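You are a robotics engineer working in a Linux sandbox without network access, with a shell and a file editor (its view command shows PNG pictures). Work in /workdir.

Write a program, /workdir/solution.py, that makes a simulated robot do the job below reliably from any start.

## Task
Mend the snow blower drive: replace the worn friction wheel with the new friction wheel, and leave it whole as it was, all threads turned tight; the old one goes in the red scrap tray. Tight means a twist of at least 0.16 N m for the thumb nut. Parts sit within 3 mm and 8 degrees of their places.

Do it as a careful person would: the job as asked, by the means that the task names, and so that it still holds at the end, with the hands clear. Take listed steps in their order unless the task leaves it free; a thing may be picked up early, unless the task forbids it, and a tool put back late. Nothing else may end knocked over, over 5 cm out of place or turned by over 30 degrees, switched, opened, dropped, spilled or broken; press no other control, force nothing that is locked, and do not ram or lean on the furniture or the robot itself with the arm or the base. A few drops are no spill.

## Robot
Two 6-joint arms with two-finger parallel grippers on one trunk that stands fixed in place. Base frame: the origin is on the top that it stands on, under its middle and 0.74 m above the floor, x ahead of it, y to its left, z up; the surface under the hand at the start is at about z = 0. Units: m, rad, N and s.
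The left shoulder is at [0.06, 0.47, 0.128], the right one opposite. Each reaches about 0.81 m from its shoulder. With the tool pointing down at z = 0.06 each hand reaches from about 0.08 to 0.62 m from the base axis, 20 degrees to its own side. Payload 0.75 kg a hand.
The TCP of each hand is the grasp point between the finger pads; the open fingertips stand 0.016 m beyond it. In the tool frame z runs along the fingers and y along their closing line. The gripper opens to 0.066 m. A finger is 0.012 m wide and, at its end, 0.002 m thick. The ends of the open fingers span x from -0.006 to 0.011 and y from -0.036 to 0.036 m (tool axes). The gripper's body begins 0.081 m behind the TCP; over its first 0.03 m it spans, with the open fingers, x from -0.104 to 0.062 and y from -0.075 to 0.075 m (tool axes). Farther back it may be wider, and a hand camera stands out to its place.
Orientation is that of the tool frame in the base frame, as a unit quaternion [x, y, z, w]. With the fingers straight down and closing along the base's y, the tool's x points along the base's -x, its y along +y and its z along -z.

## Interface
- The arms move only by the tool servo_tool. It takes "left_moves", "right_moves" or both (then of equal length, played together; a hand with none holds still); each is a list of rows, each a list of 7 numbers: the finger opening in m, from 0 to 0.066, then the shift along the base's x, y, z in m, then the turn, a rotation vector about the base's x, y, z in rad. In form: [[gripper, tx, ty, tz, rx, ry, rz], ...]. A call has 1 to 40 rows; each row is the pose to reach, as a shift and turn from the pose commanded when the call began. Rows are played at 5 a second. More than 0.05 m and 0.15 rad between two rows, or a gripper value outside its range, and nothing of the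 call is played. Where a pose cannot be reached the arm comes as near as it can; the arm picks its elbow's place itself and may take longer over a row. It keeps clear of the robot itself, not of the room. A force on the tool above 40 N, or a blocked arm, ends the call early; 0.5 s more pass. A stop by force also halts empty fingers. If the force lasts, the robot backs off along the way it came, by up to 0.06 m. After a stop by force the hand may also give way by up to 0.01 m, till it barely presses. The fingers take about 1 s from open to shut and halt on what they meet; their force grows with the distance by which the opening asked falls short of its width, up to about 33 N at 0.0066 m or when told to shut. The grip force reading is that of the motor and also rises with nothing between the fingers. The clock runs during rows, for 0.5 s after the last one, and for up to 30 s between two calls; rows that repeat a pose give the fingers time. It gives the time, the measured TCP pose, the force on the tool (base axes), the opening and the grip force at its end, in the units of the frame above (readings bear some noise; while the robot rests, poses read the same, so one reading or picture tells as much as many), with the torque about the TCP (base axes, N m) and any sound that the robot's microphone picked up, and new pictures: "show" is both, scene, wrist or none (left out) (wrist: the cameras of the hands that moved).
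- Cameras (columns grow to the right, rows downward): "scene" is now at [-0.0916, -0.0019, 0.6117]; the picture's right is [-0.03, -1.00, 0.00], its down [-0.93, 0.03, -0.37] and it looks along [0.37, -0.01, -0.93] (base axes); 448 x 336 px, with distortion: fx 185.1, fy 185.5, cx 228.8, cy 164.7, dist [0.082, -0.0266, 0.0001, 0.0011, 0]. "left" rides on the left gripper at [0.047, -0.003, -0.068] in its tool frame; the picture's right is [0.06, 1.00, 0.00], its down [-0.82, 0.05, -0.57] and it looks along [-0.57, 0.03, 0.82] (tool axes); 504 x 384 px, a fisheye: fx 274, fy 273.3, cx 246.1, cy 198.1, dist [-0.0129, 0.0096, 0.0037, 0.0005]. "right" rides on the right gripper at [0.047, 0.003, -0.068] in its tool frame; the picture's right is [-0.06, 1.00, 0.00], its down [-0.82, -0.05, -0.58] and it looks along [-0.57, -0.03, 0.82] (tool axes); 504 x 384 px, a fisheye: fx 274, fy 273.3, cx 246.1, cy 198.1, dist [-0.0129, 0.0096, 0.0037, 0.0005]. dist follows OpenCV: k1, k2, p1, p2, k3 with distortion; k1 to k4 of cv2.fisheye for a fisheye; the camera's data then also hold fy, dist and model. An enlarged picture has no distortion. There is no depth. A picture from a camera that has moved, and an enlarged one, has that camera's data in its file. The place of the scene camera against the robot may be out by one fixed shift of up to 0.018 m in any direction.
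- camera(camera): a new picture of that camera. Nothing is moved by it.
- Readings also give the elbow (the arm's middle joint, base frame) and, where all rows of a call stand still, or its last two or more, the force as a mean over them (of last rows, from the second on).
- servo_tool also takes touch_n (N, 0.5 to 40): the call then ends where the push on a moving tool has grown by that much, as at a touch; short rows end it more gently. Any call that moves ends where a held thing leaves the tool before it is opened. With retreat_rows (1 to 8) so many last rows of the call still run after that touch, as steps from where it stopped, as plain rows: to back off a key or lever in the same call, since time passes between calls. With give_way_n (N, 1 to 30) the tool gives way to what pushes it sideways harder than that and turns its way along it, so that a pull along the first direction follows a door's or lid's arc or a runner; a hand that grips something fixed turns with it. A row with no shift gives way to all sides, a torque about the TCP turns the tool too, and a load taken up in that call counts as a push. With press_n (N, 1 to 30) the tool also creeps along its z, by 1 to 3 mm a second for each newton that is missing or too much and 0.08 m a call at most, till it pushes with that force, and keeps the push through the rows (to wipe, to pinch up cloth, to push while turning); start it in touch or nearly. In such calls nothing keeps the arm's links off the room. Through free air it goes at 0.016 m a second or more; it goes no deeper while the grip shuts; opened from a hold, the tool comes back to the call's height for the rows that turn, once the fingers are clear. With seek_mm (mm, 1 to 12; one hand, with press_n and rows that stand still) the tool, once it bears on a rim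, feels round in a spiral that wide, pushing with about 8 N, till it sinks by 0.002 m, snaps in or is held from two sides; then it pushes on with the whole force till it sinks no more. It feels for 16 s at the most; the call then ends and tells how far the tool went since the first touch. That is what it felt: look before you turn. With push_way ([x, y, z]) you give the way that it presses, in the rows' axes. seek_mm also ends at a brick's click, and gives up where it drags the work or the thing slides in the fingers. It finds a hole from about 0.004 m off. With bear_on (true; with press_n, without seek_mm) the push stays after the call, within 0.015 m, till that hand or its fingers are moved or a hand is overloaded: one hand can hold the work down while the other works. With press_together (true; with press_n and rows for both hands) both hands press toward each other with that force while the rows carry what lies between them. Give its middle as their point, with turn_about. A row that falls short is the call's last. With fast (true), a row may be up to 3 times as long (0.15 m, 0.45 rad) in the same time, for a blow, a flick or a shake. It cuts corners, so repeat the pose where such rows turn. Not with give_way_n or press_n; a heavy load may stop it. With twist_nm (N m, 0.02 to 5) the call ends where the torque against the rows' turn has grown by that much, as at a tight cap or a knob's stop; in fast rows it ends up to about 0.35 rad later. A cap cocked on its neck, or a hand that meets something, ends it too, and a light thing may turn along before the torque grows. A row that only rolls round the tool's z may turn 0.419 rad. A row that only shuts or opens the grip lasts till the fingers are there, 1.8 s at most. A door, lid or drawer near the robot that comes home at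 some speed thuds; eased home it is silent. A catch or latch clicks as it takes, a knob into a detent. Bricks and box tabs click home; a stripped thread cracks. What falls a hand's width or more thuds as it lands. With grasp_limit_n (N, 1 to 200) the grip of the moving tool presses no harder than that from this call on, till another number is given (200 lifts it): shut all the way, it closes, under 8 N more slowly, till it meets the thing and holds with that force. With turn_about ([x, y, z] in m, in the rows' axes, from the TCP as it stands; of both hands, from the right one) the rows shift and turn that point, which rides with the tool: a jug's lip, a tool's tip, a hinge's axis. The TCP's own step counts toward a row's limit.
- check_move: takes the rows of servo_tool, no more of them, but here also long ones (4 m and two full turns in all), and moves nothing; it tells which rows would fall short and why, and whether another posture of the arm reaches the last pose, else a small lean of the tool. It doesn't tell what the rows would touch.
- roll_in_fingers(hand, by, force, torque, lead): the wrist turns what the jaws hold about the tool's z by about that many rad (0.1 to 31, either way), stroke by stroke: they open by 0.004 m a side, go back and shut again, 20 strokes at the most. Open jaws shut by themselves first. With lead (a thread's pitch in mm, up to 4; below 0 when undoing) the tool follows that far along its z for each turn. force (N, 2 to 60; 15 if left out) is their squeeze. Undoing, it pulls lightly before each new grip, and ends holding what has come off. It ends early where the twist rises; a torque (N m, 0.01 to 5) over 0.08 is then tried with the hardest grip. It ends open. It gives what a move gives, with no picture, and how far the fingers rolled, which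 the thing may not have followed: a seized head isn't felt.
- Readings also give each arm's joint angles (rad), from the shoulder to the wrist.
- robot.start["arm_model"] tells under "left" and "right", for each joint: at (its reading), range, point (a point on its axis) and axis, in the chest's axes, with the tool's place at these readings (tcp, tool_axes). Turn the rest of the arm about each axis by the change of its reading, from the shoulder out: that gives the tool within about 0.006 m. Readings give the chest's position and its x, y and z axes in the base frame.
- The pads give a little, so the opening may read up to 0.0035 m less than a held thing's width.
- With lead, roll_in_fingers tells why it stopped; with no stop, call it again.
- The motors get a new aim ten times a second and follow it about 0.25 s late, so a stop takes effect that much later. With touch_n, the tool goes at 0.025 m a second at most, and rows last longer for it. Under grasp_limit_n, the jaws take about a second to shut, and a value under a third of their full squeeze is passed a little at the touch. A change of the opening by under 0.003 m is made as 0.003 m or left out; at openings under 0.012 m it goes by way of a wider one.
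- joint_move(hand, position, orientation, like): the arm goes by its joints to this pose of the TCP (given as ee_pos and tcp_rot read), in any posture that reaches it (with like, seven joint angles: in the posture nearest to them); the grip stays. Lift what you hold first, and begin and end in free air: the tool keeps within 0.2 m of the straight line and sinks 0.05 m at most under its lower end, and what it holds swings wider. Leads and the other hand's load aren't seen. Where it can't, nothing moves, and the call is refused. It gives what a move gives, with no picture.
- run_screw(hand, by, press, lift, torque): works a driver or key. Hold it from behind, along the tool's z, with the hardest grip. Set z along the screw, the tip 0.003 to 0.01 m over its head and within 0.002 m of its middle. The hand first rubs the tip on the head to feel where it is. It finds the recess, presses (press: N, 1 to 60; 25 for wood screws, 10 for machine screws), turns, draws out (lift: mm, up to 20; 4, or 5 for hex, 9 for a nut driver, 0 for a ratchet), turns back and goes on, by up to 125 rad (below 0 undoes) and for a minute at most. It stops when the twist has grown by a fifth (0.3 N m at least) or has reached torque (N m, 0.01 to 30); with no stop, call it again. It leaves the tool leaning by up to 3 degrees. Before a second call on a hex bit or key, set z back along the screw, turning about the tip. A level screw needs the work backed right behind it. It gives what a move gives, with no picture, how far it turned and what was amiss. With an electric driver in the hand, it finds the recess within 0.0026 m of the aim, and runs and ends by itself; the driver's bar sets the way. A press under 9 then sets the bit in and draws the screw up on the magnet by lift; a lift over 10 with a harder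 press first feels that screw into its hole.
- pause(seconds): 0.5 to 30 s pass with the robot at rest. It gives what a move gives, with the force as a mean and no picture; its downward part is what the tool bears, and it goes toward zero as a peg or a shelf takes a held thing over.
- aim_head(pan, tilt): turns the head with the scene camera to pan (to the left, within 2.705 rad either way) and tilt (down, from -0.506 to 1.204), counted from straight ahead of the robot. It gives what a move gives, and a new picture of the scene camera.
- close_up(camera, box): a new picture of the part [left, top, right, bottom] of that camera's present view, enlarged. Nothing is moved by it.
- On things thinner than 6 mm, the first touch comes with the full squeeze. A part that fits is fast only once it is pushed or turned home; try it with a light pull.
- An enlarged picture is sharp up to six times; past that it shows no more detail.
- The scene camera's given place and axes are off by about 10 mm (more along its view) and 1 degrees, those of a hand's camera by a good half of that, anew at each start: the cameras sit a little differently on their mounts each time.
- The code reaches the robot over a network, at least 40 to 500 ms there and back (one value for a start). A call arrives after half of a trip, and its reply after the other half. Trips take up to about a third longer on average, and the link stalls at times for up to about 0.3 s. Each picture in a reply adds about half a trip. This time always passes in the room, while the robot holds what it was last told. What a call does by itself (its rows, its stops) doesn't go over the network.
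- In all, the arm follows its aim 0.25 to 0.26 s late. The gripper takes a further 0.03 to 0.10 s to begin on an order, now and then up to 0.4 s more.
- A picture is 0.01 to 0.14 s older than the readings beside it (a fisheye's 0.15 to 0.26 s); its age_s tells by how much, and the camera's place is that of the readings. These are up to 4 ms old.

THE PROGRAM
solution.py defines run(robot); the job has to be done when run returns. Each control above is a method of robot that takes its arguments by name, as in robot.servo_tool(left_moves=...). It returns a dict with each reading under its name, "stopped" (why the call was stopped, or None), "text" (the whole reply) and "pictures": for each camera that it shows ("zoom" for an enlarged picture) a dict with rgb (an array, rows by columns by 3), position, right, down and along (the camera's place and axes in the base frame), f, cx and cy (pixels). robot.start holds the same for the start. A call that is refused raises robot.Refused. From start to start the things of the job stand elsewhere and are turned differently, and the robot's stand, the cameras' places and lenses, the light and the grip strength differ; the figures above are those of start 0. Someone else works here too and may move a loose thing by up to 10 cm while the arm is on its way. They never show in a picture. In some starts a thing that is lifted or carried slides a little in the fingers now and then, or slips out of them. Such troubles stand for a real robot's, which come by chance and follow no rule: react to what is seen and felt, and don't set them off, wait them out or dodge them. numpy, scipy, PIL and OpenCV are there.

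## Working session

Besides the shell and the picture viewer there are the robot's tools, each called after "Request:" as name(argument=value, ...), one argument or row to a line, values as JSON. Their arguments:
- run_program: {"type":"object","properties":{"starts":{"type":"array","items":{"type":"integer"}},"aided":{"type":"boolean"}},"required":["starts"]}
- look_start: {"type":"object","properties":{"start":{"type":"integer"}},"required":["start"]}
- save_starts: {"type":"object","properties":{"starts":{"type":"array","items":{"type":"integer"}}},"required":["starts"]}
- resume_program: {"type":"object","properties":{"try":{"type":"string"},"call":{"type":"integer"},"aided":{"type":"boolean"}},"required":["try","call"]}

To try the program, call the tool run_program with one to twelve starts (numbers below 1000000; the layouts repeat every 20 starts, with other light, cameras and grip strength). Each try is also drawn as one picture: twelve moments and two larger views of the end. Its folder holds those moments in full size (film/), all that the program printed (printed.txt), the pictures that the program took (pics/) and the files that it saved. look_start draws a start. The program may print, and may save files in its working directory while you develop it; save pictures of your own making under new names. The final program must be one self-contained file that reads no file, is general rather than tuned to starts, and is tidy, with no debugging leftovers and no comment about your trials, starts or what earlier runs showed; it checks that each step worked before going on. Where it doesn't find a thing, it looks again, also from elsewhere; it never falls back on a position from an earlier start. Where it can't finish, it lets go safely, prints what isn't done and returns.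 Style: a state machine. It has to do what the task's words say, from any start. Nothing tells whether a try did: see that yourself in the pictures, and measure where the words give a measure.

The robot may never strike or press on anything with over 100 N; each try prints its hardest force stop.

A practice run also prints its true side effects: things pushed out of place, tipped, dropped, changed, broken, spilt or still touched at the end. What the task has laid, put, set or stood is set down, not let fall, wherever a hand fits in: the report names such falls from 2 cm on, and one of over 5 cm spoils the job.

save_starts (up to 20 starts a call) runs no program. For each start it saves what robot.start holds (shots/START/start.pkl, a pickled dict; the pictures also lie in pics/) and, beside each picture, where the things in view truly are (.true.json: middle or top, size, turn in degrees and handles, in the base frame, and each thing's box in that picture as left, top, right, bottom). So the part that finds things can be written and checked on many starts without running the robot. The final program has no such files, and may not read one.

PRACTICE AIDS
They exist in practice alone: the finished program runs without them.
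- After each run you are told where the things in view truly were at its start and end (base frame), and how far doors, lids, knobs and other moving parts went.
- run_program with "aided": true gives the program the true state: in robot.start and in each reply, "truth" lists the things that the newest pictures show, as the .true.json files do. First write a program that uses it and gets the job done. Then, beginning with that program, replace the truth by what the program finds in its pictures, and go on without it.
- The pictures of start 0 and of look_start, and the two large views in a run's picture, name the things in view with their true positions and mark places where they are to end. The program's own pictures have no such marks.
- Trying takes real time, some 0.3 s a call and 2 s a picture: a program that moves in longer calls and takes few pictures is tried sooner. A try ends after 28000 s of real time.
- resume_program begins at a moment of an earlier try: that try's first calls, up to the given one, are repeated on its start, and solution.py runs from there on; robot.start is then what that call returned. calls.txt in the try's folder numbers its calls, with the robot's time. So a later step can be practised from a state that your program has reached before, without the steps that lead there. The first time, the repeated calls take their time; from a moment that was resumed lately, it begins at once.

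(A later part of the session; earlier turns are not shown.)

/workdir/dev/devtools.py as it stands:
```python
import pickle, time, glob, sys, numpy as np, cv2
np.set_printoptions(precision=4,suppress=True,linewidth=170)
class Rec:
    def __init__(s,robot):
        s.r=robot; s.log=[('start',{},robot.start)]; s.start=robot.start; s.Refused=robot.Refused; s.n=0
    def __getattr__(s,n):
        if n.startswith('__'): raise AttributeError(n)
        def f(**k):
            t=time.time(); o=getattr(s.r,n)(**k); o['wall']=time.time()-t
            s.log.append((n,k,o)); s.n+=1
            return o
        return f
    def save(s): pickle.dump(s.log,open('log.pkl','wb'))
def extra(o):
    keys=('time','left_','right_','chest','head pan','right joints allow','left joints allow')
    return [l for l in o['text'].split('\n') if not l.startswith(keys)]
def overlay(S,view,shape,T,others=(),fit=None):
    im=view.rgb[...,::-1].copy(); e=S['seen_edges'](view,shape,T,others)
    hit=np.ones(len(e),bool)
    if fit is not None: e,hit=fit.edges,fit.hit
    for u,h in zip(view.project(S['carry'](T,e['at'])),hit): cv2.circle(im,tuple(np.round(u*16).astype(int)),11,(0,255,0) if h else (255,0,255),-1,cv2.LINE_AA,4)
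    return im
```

```bash
cd /workdir/dev; cat p4_bench.py
```

```text
# ---------------------------------------------------------------- the table, as the scene camera shows it

CELL = 0.005
GRID = np.stack(np.meshgrid(np.arange(-0.1, 0.7, CELL), np.arange(-0.75, 0.75, CELL), [0.0]), -1)[:, :, 0]


def cell(point):
    index = np.round((point[:2] - GRID[0, 0, :2]) / CELL).astype(int)[::-1]
    return tuple(np.clip(index, 0, np.array(GRID.shape[:2]) - 1))


def distance_to(mask):
    return cv2.distanceTransform((~mask).astype(np.uint8), cv2.DIST_L2, 5) * CELL


def clutter(view):
    """Which cells of the table show anything but a plain surface."""
    image = np.log(cv2.GaussianBlur(view.rgb.astype(np.float32), (0, 0), 0.8) + 20)
    slope = np.hypot(cv2.Sobel(image, -1, 1, 0), cv2.Sobel(image, -1, 0, 1)).max(-1) / 8
    uv = view.project(GRID).astype(np.float32)
    return cv2.remap(slope, uv[..., 0], uv[..., 1], cv2.INTER_LINEAR, borderValue=1) > 0.035


def covered(view, at, radius, height):
    """Which cells of the table an upright cylinder hides."""
    eye = view.place[:3, 3]
    return np.any([norm((GRID + (eye - GRID) * z / eye[2] - at)[..., :2]) < radius
                   for z in np.linspace(0, height, 6)], axis=0)


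def level(T, z):
    return flat((T[0, 3], T[1, 3], z), yaw_of(T))


# ---------------------------------------------------------------- what is known of the things

CLEAR = 0.135
STROKE = 50 * DEG


class Part:
    """`state` is fitted, held, lying, lost or scrapped. Lengths are given in mm: `width` is where the fingers
    take it, `grip` the height of their pads on it, `seat` its place on the drive."""

    def __init__(self, name, shape, tag, radius, width, grip, seat):
        self.name, self.shape, self.tag = name, shape, tag
        self.radius, self.width, self.grip = radius * MM, width * MM, grip * MM
        self.seat = np.array(seat) * MM
        self.opening = min(OPEN, self.width + 0.018)
        self.holes = 'hole' in shape.edges['tag']
        self.state, self.pose, self.grasp = 'fitted', None, None
        self.raised, self.tight, self.seen = 0.0, False, False

    def tool(self, place, heading, lean=0.0):
        """The tool pose that holds the part where it stands at `place`."""
        return pads_at(place[:3, 3] + self.grip * UP, pointing_down(heading, lean))


class Bench:
    """Where the things are, how to find them and how a hand gets to them."""

    def __init__(self, robot):
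        self.link = Link(robot)
        self.hands = [Hand(self.link, side) for side in ('right', 'left')]
        self.bearing = Part('bearing', BEARING, 'bearing', 20, 39, 7, (0, 0, 105))
        self.nuts = [Part('thumb nut', NUT, 'nut', 14, 25.4, 26, (*at, 56)) for at in STUDS]
        self.plate = Part('clamp plate', PLATE, 'plate', 62, 51.5, 11.5, (0, 0, 53))
        self.worn = Part('worn wheel', WORN, 'worn', 76, 39.2, 16, (0, 0, 50))
        self.new = Part('new wheel', NEW, 'new', 76, 39.2, 16, (0, 0, 50))
        self.new.state = 'lying'
        self.parts = [self.bearing, *self.nuts, self.plate, self.worn, self.new]
        self.scene_shift = np.zeros(3)
        self.drive = self.tray = self.room = None
        self.busy = None

    # the drive

    def seat(self, part):
        return self.drive @ flat(part.seat + part.raised * UP)

    def drive_shape(self):
        shape = SHAFT
        if self.worn.state != 'fitted' and self.new.state != 'fitted':
            shape = shape + FLANGE
        hidden = ('hole', 'worn', 'new', 'hub') if self.plate.state == 'fitted' else ('hole',)
        for part in self.parts:
            if part.state == 'fitted':
                own = CLAMPED_PLATE if part is self.plate else part.shape.without(*hidden)
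                shape = shape + own.shifted(*(part.seat + part.raised * UP) / MM)
        return shape

    def sight_drive(self, hand, view=None):
        """Learns the hand's error from how its camera sees the drive."""
        view = view or hand.look()
        others = [(hand.held.shape, view.tool @ hand.held.grasp)] if hand.held else []
        for slack in (0.005, 0.012):
            fit = Fit(view, self.drive_shape(), self.drive, slack * np.array([0.6, 0.6, 0.6, 3, 3, 3]),
                      pose(None, view.tool[:3, 3]), slack, others)
            note('drive', hand, view, fit)
            if fit.share() > 0.7:
                break
        if fit.share() < 0.55:
            raise Trouble('the drive does not look as it should')
        hand.correct(view, fit.pose, self.drive)
        hand.remember()
        return fit

    def meet_drive(self, hand):
        """A hand's first look at the drive, whose place only the scene camera has given so far."""
        view, shape = self.look_at(hand, self.drive[:3, 3] + 0.09 * UP, 0.1), self.drive_shape()
        found = search(view, shape, self.drive, 0.06, 0.003, np.arange(-10, 11, 5) * DEG)
        fit = max((Fit(view, shape, T, [0.01, 0.01, 0.01, 0.05, 0.05, 0.08], slack=0.01) for _, T in found),
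                  key=Fit.share)
        note('meet', hand, view, fit)
        if fit.share() < 0.55 or fit.share('nut') < 0.5:
            raise Trouble('the hand camera does not find the drive')
        if not any(other.known_errors for other in self.hands):
            self.scene_shift = (fit.pose @ flat(0.15 * UP) - self.drive)[:3, 3] * (1, 1, 0)
            self.drive = moved(self.drive, self.scene_shift)
        hand.correct(view, fit.pose, self.drive)
        hand.remember()

    def level_on(self, hand, view, seen, z):
        """Learns the hand's tilt and height from a thing that stands level at z; gives the thing's pose."""
        tilt, tcp = turn(np.cross(seen[:3, 2], UP)), view.tool[:3, 3]
        place = level(pose(tilt, tcp - tilt @ tcp) @ seen, z)
        hand.correct(view, seen, place)
        return place

    # the scene camera

    def scene(self):
        view = View(self.link.call('camera', camera='scene')['pictures']['scene'])
        view.place = moved(view.place, self.scene_shift)
        return view

    def scan(self, shape, step, yaws, least, what):
        """Finds a thing anywhere on the table; turns the head if it is not seen."""
        for pan in (0.0, -0.6, 0.6):
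            if abs(self.link.last['head pan, tilt'][0] - pan) > 0.1:
                self.link.call('aim_head', pan=pan, tilt=1.2)
            view = self.scene()
            score, T = search(view, shape, flat((0.25, pan / 2, 0)), 0.45, step, yaws, 1)[0]
            note('scan', what, score, T)
            if score > least:
                return level(Fit(view, shape, T, [0.01, 0.01, 1e-4, 1e-4, 1e-4, 0.1], slack=0.008).pose, 0)
        raise Trouble(f'the {what} is not to be seen')

    def scan_tray(self):
        self.tray = self.scan(TRAY, 0.01, np.arange(0, 90, 10) * DEG, 0.6, 'scrap tray')

    def map_room(self):
        """How far each cell of the table is from its edge or any thing, and from things that may be tall."""
        view = self.scene()
        marks = clutter(view) & ~covered(view, self.new.pose[:3, 3], 0.1, 0.02)
        known = covered(view, self.tray[:3, 3], 0.145, 0.025) | covered(view, self.drive[:3, 3], 0.095, 0.1)
        dense = cv2.blur((marks & ~known).astype(np.float32), (9, 9)) > 0.35
        dense = distance_to(distance_to(dense) > 0.04) > 0.04
        _, patches = cv2.connectedComponents((distance_to(marks) > 0.012).astype(np.uint8))
        table = patches == np.argmax(np.bincount(patches[(patches > 0) & (norm(GRID - self.drive[:3, 3]) < 0.3)]))
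        ahead = [patches[cell(hand.shoulder * (1, 1.04, 1) + (x, 0, 0))] for hand in self.hands for x in (0.2, 0.26)]
        table |= np.isin(patches, ahead) & (patches > 0)
        self.room = distance_to(~table) + 0.012, distance_to(dense)

    def free_spot(self, hand, part):
        """The free place nearest to the drive at which a hand can easily put a part down, if there is one."""
        low, tall = self.room
        away = norm(GRID - self.drive[:3, 3])
        free = (low > part.radius + 0.035) & (tall > 0.125) & (away > max(0.17, part.radius + 0.13))
        for other in self.parts:
            if other.state == 'lying' and other is not part:
                free &= norm((GRID - other.pose[:3, 3])[..., :2]) > part.radius + other.radius + 0.04
        for point in GRID[free][np.argsort(away[free])]:
            tool = part.tool(flat(point), 0)
            if hand.spare(tool, moved(tool, CLEAR * UP)) > 0.04:
                return [flat(point)]
        return []

    # getting about

    def use(self, hand):
        """Makes way for a hand."""
        if self.busy not in (None, hand):
            self.rest(self.busy)
        self.busy = hand

    def rest(self, hand):
        hand.rise(0.17)
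        hand.move(pose(pointing_down(0), hand.shoulder * (1, 1, 0) + (0.22, 0, 0.29)))

    def travel(self, hand, target, near=0.004):
        """Goes to a tool pose, or as near to its tilt as the arm reaches, by way of a safe height."""
        self.use(hand)
        safe = CLEAR + (max(0.016, norm(hand.held.grasp[:3, 3])) if hand.held else 0.016)
        way = difference(target, hand.tool)
        far = norm(way[:2]) > 0.03 or norm(way[3:]) > 0.3
        if far:
            hand.rise(safe)
            hand.recall(target)
            if target[2, 3] < safe - 0.01:
                hand.go(hand.eased(moved(target, UP * (safe - target[2, 3]))), near=0.02)
        hand.go(hand.eased(target), near)

    def look_at(self, hand, point, distance, heading=None):
        """A picture taken with the fingers pointing at a point from a distance above it."""
        tool = pose(None, point + distance * UP)
        tool[:3, :3] = pointing_down(hand.azimuth(tool) if heading is None else heading)
        hand.opening = OPEN
        self.travel(hand, hand.eased(tool @ pose(None, (0.2 * distance, 0, 0)), about=point), near=0.01)
        return hand.look()

    def crowding(self, tool):
        """How near the gripper's long side comes to things that may be tall, from 0 to 1."""
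        gap = min(self.room[1][cell(carry(tool, (-0.104, y, -0.08)))] for y in (-0.07, 0.07))
        return max(0, 1 - gap / 0.06)

    def effort(self, hand, part, place, heading, lean):
        """How awkward it is for a hand to hold a part at a place in this way; infinite if it cannot."""
        tool, offset = part.tool(place, heading, lean), (place - self.drive)[:2, 3]
        on_drive = norm(offset) < 0.08
        if on_drive and part in self.nuts and abs(wrap(heading - np.arctan2(*offset[::-1]), np.pi)) > STROKE:
            return np.inf
        if on_drive and part.holes and abs(wrap(heading - yaw_of(place), THIRD)) > 30 * DEG:
            return np.inf
        spare = hand.spare(tool, moved(tool, UP * (CLEAR - place[2, 3] if on_drive else 0.04)))
        return np.inf if spare < 0 else abs(hand.roll(tool)) + 60 * max(0, 0.03 - spare) + 4 * self.crowding(tool)

    def plan(self, part, start, ends, hands=None):
        """Picks the hand and the least lean that take a part from its place to one of `ends(hand)`.
        Gives the hand, the end and its tool poses at both."""
        headings = np.arange(-180, 180, 10) * DEG
        choices = [(hand, end) for hand in hands or self.hands for end in ends(hand)]
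        for size in np.arange(0, 36, 3) * DEG:
            options = []
            for (hand, end), lean in ((choice, lean) for choice in choices for lean in {size, -size}):
                locked = part.holes and end[2, 3] > 0.03
                later = headings + (yaw_of(end) - yaw_of(start)) * locked
                first, second = (np.array([self.effort(hand, part, place, heading, lean) for heading in choice])
                                 for place, choice in ((start, headings), (end, later)))
                a, b = [np.argmin(first + second)] * 2 if locked else (np.argmin(first), np.argmin(second))
                if np.isfinite(first[a] + second[b]):
                    options.append((first[a] + second[b] + 4 * norm((end - start)[:2, 3]), hand, end,
                                    part.tool(start, headings[a], lean), part.tool(end, later[b], lean)))
            if options:
                note('plan', part, size, min(options, key=lambda option: option[0]))
                return min(options, key=lambda option: option[0])[1:]
        raise Trouble(f'no hand can move the {part.name}')

    # loose parts

    def see(self, hand, part, view=None):
        """Finds a part on the table, at or near its last place, with a hand's camera; gives whether it did."""
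        view, round_shape = view or hand.look(), part.shape.without('hole')
        tilt = 0.03 if part.radius > 0.05 else 0.008
        spread = [0.006, 0.006, 0.003, tilt, tilt, 0.02]
        others = [other.pose for other in self.parts if other.state == 'lying' and other is not part]
        fits = [Fit(view, round_shape, part.pose, spread)]
        if fits[0].share() < 0.75:
            fits += [Fit(view, round_shape, T, spread)
                     for _, T in search(view, round_shape, part.pose, 0.13, part.radius / 20 + 0.002, count=5)]
        fits = [fit for fit in fits if all(norm((fit.pose - T)[:2, 3]) > 0.02 for T in others)]
        fit = max(fits, key=lambda fit: fit.share() - norm((fit.pose - part.pose)[:2, 3]), default=None)
        note('see', hand, view, fit, part)
        if fit is None or fit.share() < 0.6:
            return False
        if part.holes:
            fit = Fit(view, part.shape, turn_to_holes(view, part.shape, fit.pose), spread, slack=0.002)
            note('holes', hand, view, fit, part)
        part.pose = self.level_on(hand, view, fit.pose, 0)
        return True

    def see_tray(self, hand):
        for _ in range(2):
            view = self.look_at(hand, self.tray[:3, 3], 0.17)
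            found = search(view, TRAY, self.tray, 0.12, 0.006, np.arange(-20, 21, 5) * DEG)
            fit = max((Fit(view, TRAY, T, [0.01, 0.01, 0.004, 0.03, 0.03, 0.08]) for _, T in found), key=Fit.share)
            note('tray', hand, view, fit)
            if fit.share() > 0.6:
                self.tray = self.level_on(hand, view, fit.pose, 0)
                hand.remember()
                return
            self.rest(hand)
            self.scan_tray()
        raise Trouble('the hand camera does not find the scrap tray')

    def see_held(self, hand):
        """Measures how the part lies in the fingers; gives the picture."""
        part, view = hand.held, hand.look()
        for slack in (0.003, 0.009):
            fit = Fit(view, part.shape, view.tool @ part.grasp, slack * np.array([0.6, 0.2, 0.5, 4, 12, 6]),
                      view.tool @ pose(None, PAD), slack)
            note('held', hand, view, fit, part)
            if fit.share() > 0.7:
                break
        if fit.share() < 0.45:
            raise Trouble(f'the {part.name} does not lie in the fingers as it should')
        part.grasp = inverse(view.tool) @ fit.pose
        return view
```

```bash
cd /workdir/dev; cat p5_job.py; cat dev_tail.py
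```

```text
# ---------------------------------------------------------------- handling the parts

PITCH, THREAD = 1.25 * MM, 7.5 * MM
NUT_OPEN = 0.035
TIGHTENING = 0.26
TRAY_FLOOR = 0.004


class Fitter(Bench):
    """Takes parts off the drive and puts them on."""

    def close_in(self, hand, tool):
        """Brings the open fingers down to a tool pose on the drive, looking on the way."""
        for height in (CLEAR + 0.02, max(tool[2, 3] + 0.022, 0.112)):
            self.travel(hand, moved(tool, UP * (height - tool[2, 3])), near=0.002)
            self.sight_drive(hand)
        hand.go(tool, near=0.001, step=0.01)

    def clasp(self, hand, part, place):
        """Shuts the fingers on a part that stands at `place`."""
        hand.grip(0.0)
        note('clasp', hand, part)
        if abs(hand.width - part.width) > 0.004:
            hand.grip(part.opening)
            raise Trouble(f'the fingers did not close on the {part.name}')
        hand.hold(part, place)

    def release(self, hand, state, opening=None):
        """Takes the push off the part that was set down, and lets go of it."""
        part = hand.held
        hand.shift(0.002 * UP)
        hand.held, part.state = None, state
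        hand.grip(opening or part.opening)
        note('release', hand, part)

    def lift_off(self, part, hand, tool):
        """Draws a part up off the shaft."""
        hand.opening = part.opening
        self.close_in(hand, tool)
        self.clasp(hand, part, self.seat(part))
        for height in (part.seat[2] + 0.025, CLEAR):
            hand.rise(tool[2, 3] + height - part.seat[2], step=0.006)
        self.see_held(hand)

    def set_down(self, hand, place, heading):
        """Lowers the held part until it stands at a place, and lets go."""
        part = hand.held
        self.travel(hand, moved(hand.putting(place, heading), 0.04 * UP))
        self.see_held(hand)
        target = hand.putting(place, heading)
        hand.go(hand.eased(moved(target, 0.02 * UP)))
        if not hand.lower(moved(target, -0.02 * UP)) or hand.height > target[2, 3] + 0.014:
            raise Trouble(f'the {part.name} does not come to stand where it should')
        hand.error[2] -= (hand.tool @ part.grasp - place)[2, 3]
        hand.remember()
        part.pose = level(hand.tool @ part.grasp, place[2, 3])
        self.release(hand, 'lying')
        hand.rise(hand.height + 0.05)

    def park(self, hand):
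        """Puts the held part down at a free place on the table."""
        part = hand.held
        for place in self.free_spot(hand, part):
            headings = heading_of(hand.tool) + np.arange(-180, 180, 10) * DEG
            tools = [hand.putting(place, heading) for heading in headings]
            best = np.argmin([abs(hand.roll(tool)) + 100 * max(0, 0.02 - hand.spare(tool)) + 4 * self.crowding(tool)
                              for tool in tools])
            self.set_down(hand, place, headings[best])
            if not self.see(hand, part):
                part.state = 'lost'
                raise Trouble(f'the {part.name} does not stand where it was put')
            return
        raise Trouble(f'there is no room for the {part.name}')

    def fetch(self, part, ends, hands=None):
        """Picks a part up from the table so that it can be brought to one of `ends(hand)`.
        Gives the hand, the end and the tool's heading there."""
        for _ in range(6):
            planned = part.pose
            hand, end, tool, goal = self.plan(part, planned, ends, hands)
            above = moved(goal, UP * (CLEAR - end[2, 3]))
            if part.holes and part.seen and end[2, 3] > 0.03 and not hand.knows(above):
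                hand.opening = OPEN
                self.travel(hand, above)
                self.sight_drive(hand)
            hand.opening = OPEN
            self.travel(hand, moved(tool, 0.06 * UP))
            if not self.see(hand, part):
                part.state = 'lost'
                raise Trouble(f'the {part.name} is not where it was')
            change, first, part.seen = difference(part.pose, planned), not part.seen, True
            if norm(change[:2]) < 0.015 and not (part.holes and (first or abs(wrap(change[5], THIRD)) > 8 * DEG)):
                break
        else:
            raise Trouble(f'the {part.name} does not stay in its place')
        hand.opening = part.opening
        for height in (0.025, 0.0):
            aimed = part.pose
            hand.go(pads_at(aimed[:3, 3] + (part.grip + height) * UP, tool[:3, :3]), near=0.001, step=0.01)
            if height and (not self.see(hand, part) or norm((part.pose - aimed)[:2, 3]) > 0.008):
                raise Trouble(f'the {part.name} has moved')
        self.clasp(hand, part, part.pose)
        hand.rise(hand.height + 0.03)
        self.see_held(hand)
        return hand, end, heading_of(goal)

    def aim(self, hand, place, heading, height):
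        """Holds the part upright at a height over a place on the drive, after a look at both."""
        part, period = hand.held, THIRD if hand.held.holes else None
        above = moved(place, UP * (height - place[2, 3]))
        self.travel(hand, hand.putting(above, heading, period), near=0.002)
        view = self.see_held(hand)
        if not part.holes:
            self.sight_drive(hand, view)
        hand.go(hand.putting(above, heading, period), near=0.0007, step=0.01)
        return hand.putting(place, heading, period)

    def feel_in(self, hand, target, rim, tries):
        """Lowers the held part toward a tool pose until it gets more than half way past `rim`, the tool's height
        at which it would bear on a rim; else it is lifted and tried at the next offset."""
        centre = carry(target, hand.held.grasp[:3, 3])
        for shift, yaw in tries:
            aimed = flat(centre + shift, yaw) @ pose(None, -centre) @ target
            hand.go(moved(aimed, UP * (rim + 0.003 - aimed[2, 3])), near=0.0006, step=0.006)
            hand.lower(moved(aimed, -0.006 * UP))
            note('feel', hand, target, rim, shift, yaw)
            if hand.height < (rim + target[2, 3]) / 2:
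                return
        raise Trouble(f'the {hand.held.name} does not go on')

    def mount_disc(self, part):
        """Brings a wheel or the plate down over the shaft and the studs."""
        seats = [self.seat(part) @ flat((0, 0, 0), k * THIRD) for k in range(3)]
        hand, seat, heading = self.fetch(part, lambda hand: seats)
        self.aim(hand, seat, heading, CLEAR)
        target = self.aim(hand, seat, heading, 0.125)
        offset = target[2, 3] - seat[2, 3]
        self.feel_in(hand, moved(target, UP * (0.082 - seat[2, 3])), 0.12 + offset, around(0.002))
        yaws = np.array([0, 1, -1, 2, -2, 3, -3, 4, -4, 5, -5]) * 1.3 * DEG
        self.feel_in(hand, target, 0.071 + offset, [(np.zeros(3), yaw) for yaw in yaws])
        if hand.height > target[2, 3] + 0.004:
            raise Trouble(f'the {part.name} does not go down to its seat')
        self.release(hand, 'fitted')
        hand.rise(CLEAR + 0.02)

    # thumb nuts

    def stroke(self, hand, nut):
        """The headings between which a hand turns a nut, with its fingers clear of the shaft."""
        seat, options = self.seat(nut), []
        outward = np.arctan2(*(seat - self.drive)[1::-1, 3])
        for middle in (outward, outward + np.pi):
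            tool = nut.tool(seat, middle)
            roll = hand.roll(tool) - hand.error[5]
            low, high = np.clip([roll - STROKE, roll + STROKE], 0.05 - ROLL, ROLL - 0.05) - roll + middle
            crowding = max(self.crowding(nut.tool(seat, heading)) for heading in (low, middle, high))
            options.append((3 * (low - high) + 4 * crowding + 0.5 * np.cos(middle), low, high))
        return min(options)[1:]

    def nut_hand(self, nut):
        def spare(hand):
            tool = nut.tool(self.seat(nut), self.stroke(hand, nut)[0] + 0.5)
            return min(0.015, hand.spare(tool, moved(tool, 0.04 * UP)))
        return max(self.hands, key=spare)

    def straddle(self, hand, nut, start, end):
        """Puts the open fingers round a nut at the heading `start`; gives that tool pose for a seated nut."""
        hand.opening = NUT_OPEN
        tool, other = (hand.eased(nut.tool(self.seat(nut), heading)) for heading in (start, end))
        self.travel(hand, moved(other, UP * (CLEAR + 0.02 - other[2, 3])))
        hand.spin_true(start - end)
        self.close_in(hand, tool)
        return moved(tool, -nut.raised * UP)

    def turn_nut(self, hand, nut, home, angle, **options):
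        """Grips a nut and turns it by one stroke; gives whether it resisted, and how far it went."""
        fix = difference(moved(home, nut.raised * UP), hand.tool) / 2
        fix *= min(1, 0.1 / (norm(fix[3:]) + 1e-9))
        height = hand.height
        reply = hand.spin(angle, [(NUT_OPEN, *fix), (0, *fix)], **options)
        note('stroke', hand, nut, fix, height)
        if abs(hand.width - nut.width) > 0.004:
            hand.grip(NUT_OPEN)
            raise Trouble('the fingers missed the thumb nut')
        turned = wrap(heading_of(hand.tool) - heading_of(home))
        nut.raised = np.clip(nut.raised + PITCH * turned / (2 * np.pi), 0, THREAD)
        return bool(reply['stopped']), abs(turned)

    def turn_back(self, hand, home, lift=0.0):
        back = wrap(heading_of(home) - heading_of(hand.tool))
        hand.spin(back, [(NUT_OPEN, 0, 0, 0, 0, 0, 0), (NUT_OPEN, 0, 0, lift, 0, 0, 0)], same_axis=True)

    def unscrew(self, nut):
        """Turns a nut off its stud; ends holding it."""
        hand = self.nut_hand(nut)
        low, high = self.stroke(hand, nut)
        home = self.straddle(hand, nut, low, high)
        for _ in range(int(1.5 * THREAD / PITCH * 2 * np.pi / (high - low))):
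            self.turn_nut(hand, nut, home, high - low)
            if nut.raised < THREAD:
                self.turn_back(hand, home)
                continue
            hand.hold(nut, self.seat(nut))
            if hand.pull():
                hand.rise(hand.height + 0.015)
                self.see_held(hand)
                return hand
            hand.held, nut.state = None, 'fitted'
            hand.shift(-0.005 * UP)
            self.turn_back(hand, home)
        raise Trouble('the thumb nut does not come off')

    def place_nut(self, nut):
        """Sets a nut on the tip of its stud."""
        nut.raised, nut.tight = THREAD, False
        hand, seat, heading = self.fetch(nut, lambda hand: [self.seat(nut)], [self.nut_hand(nut)])
        self.aim(hand, seat, heading, CLEAR)
        self.aim(hand, seat, heading, 0.088)
        target = self.aim(hand, seat, heading, 0.075)
        self.feel_in(hand, target, target[2, 3] + 0.0065, around(0.0012))
        self.release(hand, 'fitted', NUT_OPEN)

    def screw(self, nut):
        """Runs a nut down until it resists with the tightening torque."""
        hand = self.nut_hand(nut)
        low, high = self.stroke(hand, nut)
        home = moved(self.straddle(hand, nut, high, low), -0.001 * UP)
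        for _ in range(int(1.6 * THREAD / PITCH * 2 * np.pi / (high - low))):
            step = 0.06 if nut.raised < 0.6 * PITCH else 0.4
            resisted, turned = self.turn_nut(hand, nut, home, low - high, step=step, twist_nm=TIGHTENING)
            self.turn_back(hand, home)
            if resisted and turned < 15 * DEG:
                nut.tight, nut.raised = True, 0
                return
        raise Trouble('the thumb nut does not become tight')

    def push_home(self, part):
        """Sets the bearing on the end of the shaft and pushes it home."""
        hand, seat, heading = self.fetch(part, lambda hand: [self.seat(part)])
        self.aim(hand, seat, heading, CLEAR)
        target = self.aim(hand, seat, heading, 0.124)
        self.feel_in(hand, moved(target, 0.006 * UP), target[2, 3] + 0.0145, around(0.0012))
        hand.servo([[0, 0, 0, 0, 0, 0, 0]] * 15, press_n=25, push_way=[0, 0, -1])
        note('press', hand, target)
        self.release(hand, 'fitted')
        hand.rise(CLEAR + 0.02)


def around(step):
    """Level offsets to try: none, then two rings."""
    rings = [(radius, a) for radius, count in ((1, 6), (2, 9)) for a in np.arange(count) * 2 * np.pi / count]
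    return [(step * radius * np.array([np.cos(a), np.sin(a), 0]), 0.0) for radius, a in [(0, 0)] + rings]


# ---------------------------------------------------------------- the state machine

class State(Enum):
    SURVEY = 'find the drive, the new wheel and the tray'
    PULL_BEARING = 'pull the bearing off'
    UNDO_NUTS = 'take the thumb nuts off'
    LIFT_PLATE = 'lift the clamp plate off'
    SCRAP_WHEEL = 'put the worn wheel in the scrap tray'
    FIT_WHEEL = 'put the new wheel on'
    FIT_PLATE = 'put the clamp plate on'
    SCREW_NUTS = 'screw the thumb nuts on tight'
    PUSH_BEARING = 'push the bearing home'
    INSPECT = 'check the whole'
    RECOVER = 'recover'
    GIVE_UP = 'give up'
    DONE = 'done'


class Job(Fitter):
    """One method for each state; it gives the next one. A step that fails is taken up again after RECOVER."""

    def run(self, state=State.SURVEY):
        self.step, self.failures = state, Counter()
        while state is not State.DONE:
            if state not in (State.RECOVER, State.GIVE_UP):
                self.step = state
            note('state', self, state)
            try:
                state = getattr(self, state.name.lower())()
            except Trouble as trouble:
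                print(f'While trying to {state.value}: {trouble}.')
                note('trouble', self)
                self.failures[self.step] += 1
                state = State.RECOVER if self.failures[self.step] < 1 else State.GIVE_UP

    def survey(self):
        for hand in self.hands:
            self.rest(hand)
            if not hand.calibrate():
                print('no calibration')
        self.drive = self.scan(self.drive_shape(), 0.004, np.arange(0, 120, 15) * DEG, 0.45, 'drive')
        for hand in sorted(self.hands, key=lambda hand: norm(hand.shoulder - self.drive[:3, 3])):
            self.meet_drive(hand)
        self.rest(self.busy)
        self.busy = None
        self.scan_tray()
        self.new.pose = self.scan(NEW, 0.006, [0.0], 0.6, 'new wheel')
        self.map_room()
        return State.PULL_BEARING

    def take_off(self, part):
        if part.state == 'fitted':
            hand, _, tool, _ = self.plan(part, self.seat(part), lambda hand: self.free_spot(hand, part))
            self.lift_off(part, hand, tool)
            self.park(hand)

    def pull_bearing(self):
        self.take_off(self.bearing)
        return State.UNDO_NUTS

    def undo_nuts(self):
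        for nut in self.nuts:
            if nut.state == 'fitted':
                self.park(self.unscrew(nut))
                return State.UNDO_NUTS
        return State.LIFT_PLATE

    def lift_plate(self):
        self.take_off(self.plate)
        return State.SCRAP_WHEEL

    def scrap_wheel(self):
        def ends(hand):
            return [level(self.tray, TRAY_FLOOR)]

        part = self.worn
        self.see_tray(self.plan(part, self.seat(part), ends)[0])
        hand, end, tool, goal = self.plan(part, self.seat(part), ends, [self.busy])
        self.lift_off(part, hand, tool)
        self.set_down(hand, end, heading_of(goal))
        part.state = 'scrapped'
        return State.FIT_WHEEL

    def fit_wheel(self):
        self.mount_disc(self.new)
        return State.FIT_PLATE

    def fit_plate(self):
        self.mount_disc(self.plate)
        return State.SCREW_NUTS

    def screw_nuts(self):
        for nut in self.nuts:
            if nut.state == 'lying':
                self.place_nut(nut)
                return State.SCREW_NUTS
            if not nut.tight:
                self.screw(nut)
                return State.SCREW_NUTS
        return State.PUSH_BEARING

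    def push_bearing(self):
        self.push_home(self.bearing)
        return State.INSPECT

    def inspect(self):
        hand = self.busy
        self.sight_drive(hand, self.look_at(hand, self.drive[:3, 3] + 0.09 * UP, 0.07))
        self.rest(hand)
        return State.DONE

    def recover(self):
        return self.step

    def give_up(self):
        print('Not done:', self.step.value)
        return State.DONE


def run(robot):
    Job(robot).run()


import sys, pickle, glob, traceback, time
sys.path.insert(0, '/workdir/dev')
from devtools import Rec, extra
np.set_printoptions(precision=4, suppress=True, linewidth=200)
U6 = np.array([1e3, 1e3, 1e3, 57.3, 57.3, 57.3])
NOTES = open('notes.txt', 'w')
DEV = dict(seq=[], r=None, base=0, views=[], job=None)
TRUE = {'bearing': 'ball bearing', 'thumb nut': 'thumb nut', 'clamp plate': 'clamp plate', 'worn wheel': 'worn friction wheel', 'new wheel': 'new friction wheel'}
def _truth(name, near=None):
    t = [(x['centre'], x['yaw'], x['tilt']) for x in DEV['job'].link.last.get('truth', []) if x['name'] == TRUE[name]]
    if near is not None and t: t = [min(t, key=lambda x: norm(np.array(x[0][:2]) - near[:2]))]
    return t
def _r(v, k=1): return str(np.round(v, k).tolist()).replace(' ', '')
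def _st(h):
    L = h.link.last
    return f"F{_r(h.read('wrist_force'))} T{_r(h.read('torque'),2)} w{h.width*1e3:.1f} {(L['stopped'] or '')[:70]} {[l[:90] for l in extra(L) if not l.startswith(('stopped', 'taken'))] or ''}"
def _flat(o):
    if isinstance(o, Part): return ('@part', DEV['job'].parts.index(o))
    if isinstance(o, Hand): return ('@hand', DEV['job'].hands.index(o))
    if isinstance(o, State): return ('@state', o.name)
    if isinstance(o, View): return ('@view', {k: v for k, v in o.__dict__.items() if k != 'cues'})
    return o
def _dump(job, state):
    d = lambda o, skip: {k: _flat(v) for k, v in o.__dict__.items() if k not in skip}
    return dict(job=d(job, ('link', 'hands', 'parts', 'nuts', 'failures')), hands=[d(h, ('link',)) for h in job.hands], parts=[d(p, ('shape',)) for p in job.parts],
                last={k: v for k, v in job.link.last.items() if k != 'pictures'}, state=state.name)
def _restore(job, st):
    def un(v):
        if isinstance(v, tuple) and len(v) == 2 and isinstance(v[0], str):
            if v[0] == '@view':
                o = View.__new__(View); o.__dict__.update(v[1], cues={}); return o
            return {'@part': job.parts, '@hand': job.hands, '@state': State}[v[0]][v[1]]
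        return v
    keep = ('radius', 'width', 'grip', 'opening', 'tag', 'holes')
    for o, d in [(job, st['job'])] + list(zip(job.hands, st['hands'])) + [(p, {k: v for k, v in d.items() if k not in keep}) for p, d in zip(job.parts, st['parts'])]:
        o.__dict__.update({k: un(v) for k, v in d.items()})
def note(kind, *a):
    n = DEV['r'].n + DEV['base']; job = DEV['job']; p = lambda *x: print(n, kind, *x, file=NOTES, flush=True)
    if kind == 'state':
        p(f'=== {a[1].name} t={job.link.last["time"]:.0f} wall={time.time()-DEV["t0"]:.0f}'); DEV['seq'].append(f'{n}:{a[1].name[:11]}'); pickle.dump(_dump(job, a[1]), open(f'state_{n}.pkl', 'wb'))
    elif kind == 'trouble':
        p(sys.exc_info()[1])
        print('   ', n, ' < '.join(f'{f.name}:{f.lineno}' for f in traceback.extract_tb(sys.exc_info()[2])[::-1]), _st(job.busy or job.hands[0]))
        p([(x['name'][:9], x['centre'], x['tilt']) for x in job.link.last.get('truth', []) if 'centre' in x and x['name'] in TRUE.values()])
    elif kind in ('drive', 'meet', 'see', 'holes', 'tray', 'held'):
        h, v, f = a[:3]; rec = dict(n=n, kind=kind, view={k: x for k, x in v.__dict__.items() if k not in ('cues', 'rgb')}, png=cv2.imencode('.png', v.rgb)[1], side=h.side,
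                                    states=[(q.state, q.raised) for q in job.parts], drive=job.drive, part=job.parts.index(a[3]) if len(a) > 3 else None)
        if f is not None:
            rec.update(pose=f.pose, edges=f.edges, hit=f.hit, guess=f.place(np.zeros(6)))
            tags = ' '.join(f'{t}:{f.share(t):.2f}' for t in sorted(set(f.edges['tag'])) if t)
            more = ''
            if kind == 'held':
                G = inverse(v.tool) @ f.pose; more = f"pad{_r((carry(G, a[3].grip*UP)-PAD)*1e3)} axis{_r(G[:2,2]*57.3)}"
            if kind in ('see', 'holes'): more = f"at{_r(f.pose[:3,3]*1e3)} yaw{yaw_of(f.pose)/DEG:.1f} {_truth(a[3].name, f.pose[:3,3])}"
            if kind in ('drive', 'meet'): more = f"err{_r(h.error*U6)} z{h.height*1e3:.0f} hd{heading_of(h.tool)/DEG:.0f}"
            p(h.side[0], f'{f.share():.2f}', tags, 'x' + _r(f.x * U6), more)
        else: p('none')
        DEV['views'].append(rec)
    elif kind == 'go':
        m = difference(a[1], a[0].tool) * U6
        if a[2] >= 4 or VERBOSE: p(a[0].side[0], _r(a[1][:3, 3] * 1e3, 0), 'tries', a[2] + 1, 'miss', _r(m), _st(a[0]))
    elif kind == 'lower': p(_r(difference(a[0].tool, a[1]) * U6), _st(a[0]))
    elif kind == 'pull': p('%.1f' % ((a[0].height - a[1]) * 1e3), _st(a[0]), _truth('thumb nut', a[0].tool[:3, 3]))
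    elif kind == 'sag': p(_r(a[1] * 57.3), _r(a[0].sag * 57.3))
    elif kind == 'scan': p(a[0], round(a[1], 2), _r(a[2][:2, 3], 3))
    elif kind == 'plan':
        c, h, end, t0, t1 = a[2]; p(a[0].name, h.side, f'lean {a[1]/DEG:.0f} cost {c:.1f} hd {heading_of(t0)/DEG:.0f}->{heading_of(t1)/DEG:.0f} end', _r(end[:3, 3], 3))
    elif kind in ('clasp', 'release'): p(a[1].name, _r(a[0].tool[:3, 3] * 1e3), _st(a[0]), _truth(a[1].name, a[0].tool[:3, 3]))
    elif kind == 'feel': p('z over target %.1f' % ((a[0].height - a[1][2, 3]) * 1e3), 'rim %.1f' % ((a[2] - a[1][2, 3]) * 1e3), _r(a[3][:2] * 1e3), round(a[4] / DEG, 1), _truth(a[0].held.name, a[0].tool[:3, 3]))
    elif kind == 'stroke': p('%.2f' % (a[1].raised * 1e3), 'miss', _r(a[2] * 2 * U6), 'dz %.1f hd %.0f' % ((a[0].height - a[3]) * 1e3, heading_of(a[0].tool) / DEG), _st(a[0]), _truth('thumb nut', a[0].tool[:3, 3]))
    elif kind == 'press': p(_r(difference(a[0].tool, a[1]) * U6), _st(a[0]), _truth('bearing'))
    else: p(*[_r(x, 4) if isinstance(x, np.ndarray) else x for x in a])
def run(robot):
    r = DEV['r'] = Rec(robot); DEV['t0'] = time.time(); st = None
    if RESUME:
        st = pickle.load(open(glob.glob(f'/workdir/runs/{RESUME[0]:03d}_start{RESUME[1]}/state_{RESUME[2]}.pkl')[0], 'rb')); DEV['base'] = RESUME[2]
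        r.start = {**st['last'], **r.start}
    job = DEV['job'] = Job(r)
    try:
        if st: _restore(job, st)
        if 'experiment' in globals(): experiment(job)
        elif st: job.resume_state = None; job.run(State[st['state']]) if st['state'] not in ('RECOVER', 'GIVE_UP') else _go_on(job)
        else: job.run()
    finally:
        for _, _, o in r.log:
            if o is not r.log[0][2] and 'scene' not in o.get('pictures', {}): o['pictures'] = {}
        print(*DEV['seq'], 'wall %.0f' % (time.time() - DEV['t0'])); r.save(); pickle.dump(DEV['views'], open('views.pkl', 'wb'))
def _go_on(job):
    job.failures = Counter(); job.run(job.recover())
```

```bash
cd /workdir/dev; cat lib.py sv.py resid.py devtools.py; ls ../runs; tail -40 ../runs/015_start4/notes.txt
```

```text
import sys,pickle,json,glob,time; sys.path.insert(0,'/workdir'); sys.path.insert(0,'/workdir/dev')
from mos import mosaic
def note(*a): pass
for _f in ('p1_vision.py','p2_parts.py','p3_hand.py','p4_bench.py','p5_job.py'): exec(compile(open('/workdir/dev/'+_f).read(),_f,'exec'))
np.set_printoptions(precision=4,suppress=True,linewidth=170)
def folder(run,start="*"): return glob.glob(f'/workdir/runs/{run:03d}_start{start}')[0]
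def load(run,start="*"): return pickle.load(open(folder(run,start)+'/log.pkl','rb'))
def views(run,start="*"):
    V=pickle.load(open(folder(run,start)+'/views.pkl','rb'))
    for r in V:
        v=View.__new__(View); v.__dict__.update(r['view'],cues={},rgb=cv2.imdecode(r['png'],1)); r['v']=v
    return V
def shot(k):
    s=pickle.load(open(f'/workdir/shots/{k}/start.pkl','rb')); T={}
    for t in json.load(open(f'/workdir/shots/{k}/pics/000_scene.true.json'))['things']: T[t['name']]=t
    return s,T
def dots(view,e,hit,T,im=None):
    im=view.rgb[...,::-1].copy() if im is None else im
    for u,h in zip(view.project(carry(T,e['at'])),hit): cv2.circle(im,tuple(np.round(np.clip(u,-999,999)*16).astype(int)),10,(0,255,0) if h else (255,0,255),-1,cv2.LINE_AA,4)
    return im
def draw(view,fit=None,shape=None,T=None,im=None):
    if fit is not None: return dots(view,fit.edges,fit.hit,fit.pose,im)
    e=seen_edges(view,shape,T); return dots(view,e,np.ones(len(e),bool),T,im)
def label(im,t): cv2.putText(im,str(t),(3,12),0,0.45,(0,255,255),1); return im
def save(ims,cols,scale=1): cv2.imwrite('/workdir/pics/m.png',mosaic(ims,cols,scale))
U6=np.array([1e3,1e3,1e3,57.3,57.3,57.3])
class Fake:
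    Refused=Exception
    def __init__(s,st): s.start=st
_J=[]
def shape_of(r):
    if not _J: _J.append(Job(Fake(shot(0)[0])))
    j=_J[0]
    for q,(s,ra) in zip(j.parts,r['states']): q.state,q.raised=s,ra
    if r['kind'] in('drive','meet'): return j.drive_shape()
    if r['kind']=='tray': return TRAY
    s=j.parts[r['part']].shape
    return s.without('hole') if r['kind']=='see' else s
# sv.py cols scale run:start:n[,n...] ...   overlays of the fits
from lib import *
import os
if os.path.exists('/workdir/pics/m.png'): os.remove('/workdir/pics/m.png')
ims=[]
for a in sys.argv[3:]:
    run,st,ns=a.split(':'); V=views(int(run),st)
    for n in ns.split(','):
        raw=n.endswith('r'); n=n.rstrip('r')
        sel=[V[int(n)]] if n.startswith('-') else [r for r in V if r['n']==int(n)]
        for r in sel[-1:] if raw else sel:
            im=dots(r['v'],r['edges'],r['hit'],r['pose']) if 'pose' in r and not raw else r['v'].rgb[...,::-1].copy()
            ims.append(label(im,f"{st} {r['n']} {r['kind']}"))
save(ims,int(sys.argv[1]),float(sys.argv[2]))
from lib import *
res={}; SH={}
for a in sys.argv[1:]:
    run,st=a.split(':')
    for r in views(int(run),st):
        if 'pose' not in r or r['kind']=='tray': continue
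        v=r['v']; f=Fit(v,shape_of(r),r['pose'],[.002,.002,.002,.02,.02,.02],slack=0.002); e=f.edges; P=f.pose; r['hit']=f.hit; SH.setdefault((r['kind'],r['part']),[]).append(f.share())
        if r['kind'] in('drive','meet') and r['drive'] is not None and norm((v.tool-inverse(np.eye(4))@v.tool)[:3,3])>1: continue
        uv,n,found=measure(v,e,P,4); p0=v.project(carry(P,e['at'])); d=((uv-p0)*n).sum(1)
        k=((v.project(carry(P,e['at']+1e-3*e['out']))-p0)*n).sum(1)
        for i in range(len(e)):
            c=e['at'][i]*1e3; tag=str(e['tag'][i])
            if tag=='post': continue
            rad=min(norm(c[:2]-np.array(s)) for s in STUDS+[(0,0)]) if tag in('nut','foot','hole','stud') else norm(c[:2])
            near=(carry(inverse(P),v.place[:3,3])-e['at'][i])@e['out'][i]>0
            res.setdefault((r['kind'] if r['kind'] in('held',) else 'drive' if r['kind'] in('drive','meet') else 'see',tag,float(round(rad,1)),int(round(c[2])),'N' if near else 'F'),[]).append((d[i]/k[i] if found[i] else np.nan,r['hit'][i]))
for k,x in sorted(res.items()):
    x=np.array(x)
    if len(x)>40: m=np.nanmedian(x[:,0]); print(*k,len(x),'%.2f +-%.2f found %.2f hit %.2f'%(m,np.nanmedian(np.abs(x[:,0]-m))*1.5,np.isfinite(x[:,0]).mean(),x[:,1].mean()))

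for k,x in SH.items(): print(k,np.round(np.percentile(x,[0,10,50]),2),len(x))
import pickle, time, glob, sys, numpy as np, cv2
np.set_printoptions(precision=4,suppress=True,linewidth=170)
class Rec:
    def __init__(s,robot):
        s.r=robot; s.log=[('start',{},robot.start)]; s.start=robot.start; s.Refused=robot.Refused; s.n=0
    def __getattr__(s,n):
        if n.startswith('__'): raise AttributeError(n)
        def f(**k):
            t=time.time(); o=getattr(s.r,n)(**k); o['wall']=time.time()-t
            s.log.append((n,k,o)); s.n+=1
            return o
        return f
    def save(s): pickle.dump(s.log,open('log.pkl','wb'))
def extra(o):
    keys=('time','left_','right_','chest','head pan','right joints allow','left joints allow')
    return [l for l in o['text'].split('\n') if not l.startswith(keys)]
def overlay(S,view,shape,T,others=(),fit=None):
    im=view.rgb[...,::-1].copy(); e=S['seen_edges'](view,shape,T,others)
    hit=np.ones(len(e),bool)
    if fit is not None: e,hit=fit.edges,fit.hit
    for u,h in zip(view.project(S['carry'](T,e['at'])),hit): cv2.circle(im,tuple(np.round(u*16).astype(int)),11,(0,255,0) if h else (255,0,255),-1,cv2.LINE_AA,4)
    return im
002_start1
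003_start3
004_start0
005_start12
005_start14
005_start2
006_start0
007_start0
008_start0
009_start0
010_start0
011_start0
012_start17
012_start8
013_start0
013_start4
013_start5
013_start8
014_start0
014_start5
014_start8
015_start0
015_start4
015_start5
015_start8
308 drive l 0.91 plate:0.91 shaft:0.42 stud:0.76 x[-0.3,0.2,0.1,-0.1,-0.2,0.1] err[-1.4,1.3,-3.7,0.3,0.0,3.2] z114 hd-90
311 go l [239.0,-1.0,74.0] tries 3 miss [0.2,0.1,0.5,-0.0,0.0,-0.1] F[-0.9,2.0,-0.2] T[0.05,0.01,0.02] w65.9  
312 clasp clamp plate [238.2,-1.8,73.1] F[-1.1,4.0,0.2] T[-0.05,-0.07,0.02] w51.5   [([0.24, 0.0, 0.061], -90.0, 0)]
316 held l 0.85 hole:0.82 plate:0.85 x[-0.1,0.1,1.1,-0.1,-0.6,0.5] pad[0.2,0.1,0.7] axis[0.6,-0.1]
322 go l [401.0,532.0,156.0] tries 1 miss [-0.4,1.5,0.3,-0.2,0.0,-0.1] F[-2.9,-0.1,-4.2] T[0.06,0.0,-0.04] w51.5  
325 go l [401.0,532.0,61.0] tries 3 miss [1.3,-0.8,0.5,0.2,0.1,-0.2] F[0.3,0.7,-3.8] T[0.0,-0.02,-0.04] w51.5  
326 held l 0.82 hole:0.74 plate:0.82 x[0.2,0.1,0.0,0.1,-0.2,-0.0] pad[0.4,0.3,0.8] axis[0.9,0.1]
327 go l [401.0,532.0,41.0] tries 1 miss [0.7,0.3,-0.5,-0.2,0.2,0.2] F[0.3,0.7,-2.3] T[0.01,0.05,-0.06] w51.5  
328 lower [0.0,-0.2,19.9,0.1,0.0,-0.1] F[1.6,1.3,1.3] T[0.19,0.08,-0.01] w51.5 stopped in row 8 (left hand): the force on the tool changed by as much 
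329 lower [0.0,-0.3,19.9,0.1,-0.1,-0.1] F[1.0,0.7,3.2] T[0.16,0.13,-0.03] w51.5 stopped in row 3 (left hand): the force on the tool changed by as much 
331 release clamp plate [398.4,530.1,21.4] F[0.6,-0.2,0.3] T[-0.01,0.01,0.03] w65.9   [([0.4, 0.531, 0.008], 60.0, 0)]
333 see l 0.66 plate:0.66 x[1.4,1.1,-0.1,0.1,-0.3,-0.0] at[398.3,529.5,-0.1] yaw150.6 [([0.4, 0.531, 0.008], 60.0, 0)]
333 holes l 0.66 hole:0.82 plate:0.66 x[-0.0,0.0,0.0,-0.1,-0.1,0.3] at[398.3,529.4,-0.1] yaw150.9 [([0.4, 0.531, 0.008], 60.0, 0)]
333 state === SCRAP_WHEEL t=722 wall=225
333 plan worn wheel left lean 0 cost 1.8 hd -70->-90 end [0.222,0.271,0.004]
336 go l [201.0,298.0,170.0] tries 1 miss [0.7,-1.8,-1.4,0.1,0.3,0.0] F[-0.1,0.1,0.9] T[-0.08,-0.02,0.06] w65.9  
337 tray l 0.96  x[0.9,-0.9,-3.8,0.0,0.1,0.8] 
337 plan worn wheel left lean 0 cost 2.0 hd -70->-100 end [0.229,0.27,0.004]
339 go l [239.0,-1.0,155.0] tries 1 miss [0.2,0.7,2.2,-0.4,-0.2,0.4] F[-1.7,5.1,-1.3] T[-0.05,-0.05,0.06] w57.0  
340 drive l 0.80 hub:0.57 shaft:0.62 stud:0.83 worn:0.80 x[-0.8,0.5,0.0,-0.1,-0.3,0.2] err[-1.4,1.3,-3.7,0.3,0.0,3.2] z153 hd-70
342 go l [239.0,-1.0,112.0] tries 2 miss [-0.3,-0.1,3.6,-0.3,-0.1,-0.3] F[1.5,-1.8,0.3] T[0.01,0.01,-0.03] w57.0  
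343 drive l 0.72 hub:0.38 shaft:0.71 stud:0.75 worn:0.72 x[-0.1,0.1,-0.1,-0.2,-0.2,-0.0] err[-0.6,0.8,-3.8,0.5,0.3,3.0] z108 hd-70
344 go l [239.0,-1.0,75.0] tries 1 miss [0.1,-0.3,1.7,-0.0,-0.0,-0.3] F[0.1,-0.3,1.5] T[0.03,0.1,0.02] w57.0  
345 clasp worn wheel [239.2,-0.9,72.8] F[0.0,1.9,2.8] T[-0.08,-0.14,0.12] w39.7   [([0.241, 0.0, 0.062], -90.0, 0)]
349 held l 0.79 hub:0.59 worn:0.79 x[-0.0,0.1,-0.0,0.2,-0.2,-0.0] pad[-0.5,0.2,-2.2] axis[0.2,0.2]
352 go l [229.0,269.0,158.0] tries 1 miss [-0.2,-1.4,-3.8,0.7,-0.3,0.4] F[1.1,-2.4,-2.4] T[0.09,0.06,0.02] w39.7  
353 go l [229.0,269.0,67.0] tries 1 miss [-0.2,-1.4,-1.2,0.1,0.3,-0.2] F[0.7,0.0,-1.5] T[0.02,0.08,-0.05] w39.7  
354 held l 0.78 hub:0.82 worn:0.78 x[0.1,-0.1,0.0,-0.0,-0.0,0.0] pad[-0.4,0.1,-2.2] axis[0.3,0.2]
356 go l [229.0,269.0,47.0] tries 2 miss [0.2,-0.2,3.3,-0.5,-0.6,0.1] F[2.2,-1.2,-4.4] T[0.04,0.03,0.01] w39.7  
357 lower [1.0,-1.8,22.4,-0.4,-0.2,-0.1] F[1.9,-1.7,-0.2] T[-0.04,-0.11,0.01] w39.7 stopped in row 8 (left hand): the force on the tool changed by as much 
358 lower [1.0,-1.8,22.3,-0.5,-0.3,-0.2] F[0.5,-0.4,-0.3] T[-0.13,-0.18,-0.01] w39.7 stopped in row 3 (left hand): the force on the tool changed by as much 
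360 release worn wheel [228.5,270.1,27.2] F[0.7,-0.8,-1.1] T[0.02,0.05,-0.02] w57.6   [([0.231, 0.27, 0.016], -120.0, 0)]
361 state === FIT_WHEEL t=773 wall=244
361 plan new wheel right lean 0 cost 2.5 hd 100->101 end [0.239,0.0,0.05]
366 go r [195.0,-287.0,151.0] tries 1 miss [-2.4,0.8,2.5,0.7,-0.3,0.1] F[0.2,-0.1,1.1] T[0.0,0.04,-0.01] w65.9  
367 go r [195.0,-287.0,85.0] tries 1 miss [-0.0,-2.3,4.9,0.8,-0.6,-0.6] F[0.2,0.0,0.8] T[-0.03,0.02,-0.02] w65.9  
368 see r 0.60 hub:0.45 new:0.31 tyre:0.96 x[0.5,0.1,-1.2,0.0,0.1,-0.0] at[193.8,-284.9,-1.2] yaw0.1 [([0.192, -0.284, 0.012], -155.0, 0)]
368 trouble the new wheel is not where it was
368 trouble [('new frict', [0.192, -0.284, 0.012], 0), ('clamp pla', [0.4, 0.531, 0.008], 0), ('thumb nut', [0.357, -0.16, 0.017], 0), ('thumb nut', [0.294, 0.486, 0.017], 0), ('thumb nut', [0.324, -0.227, 0.017], 0), ('ball bear', [0.282, -0.164, 0.006], 0), ('worn fric', [0.231, 0.27, 0.016], 0)]
368 state === GIVE_UP t=787 wall=248
```

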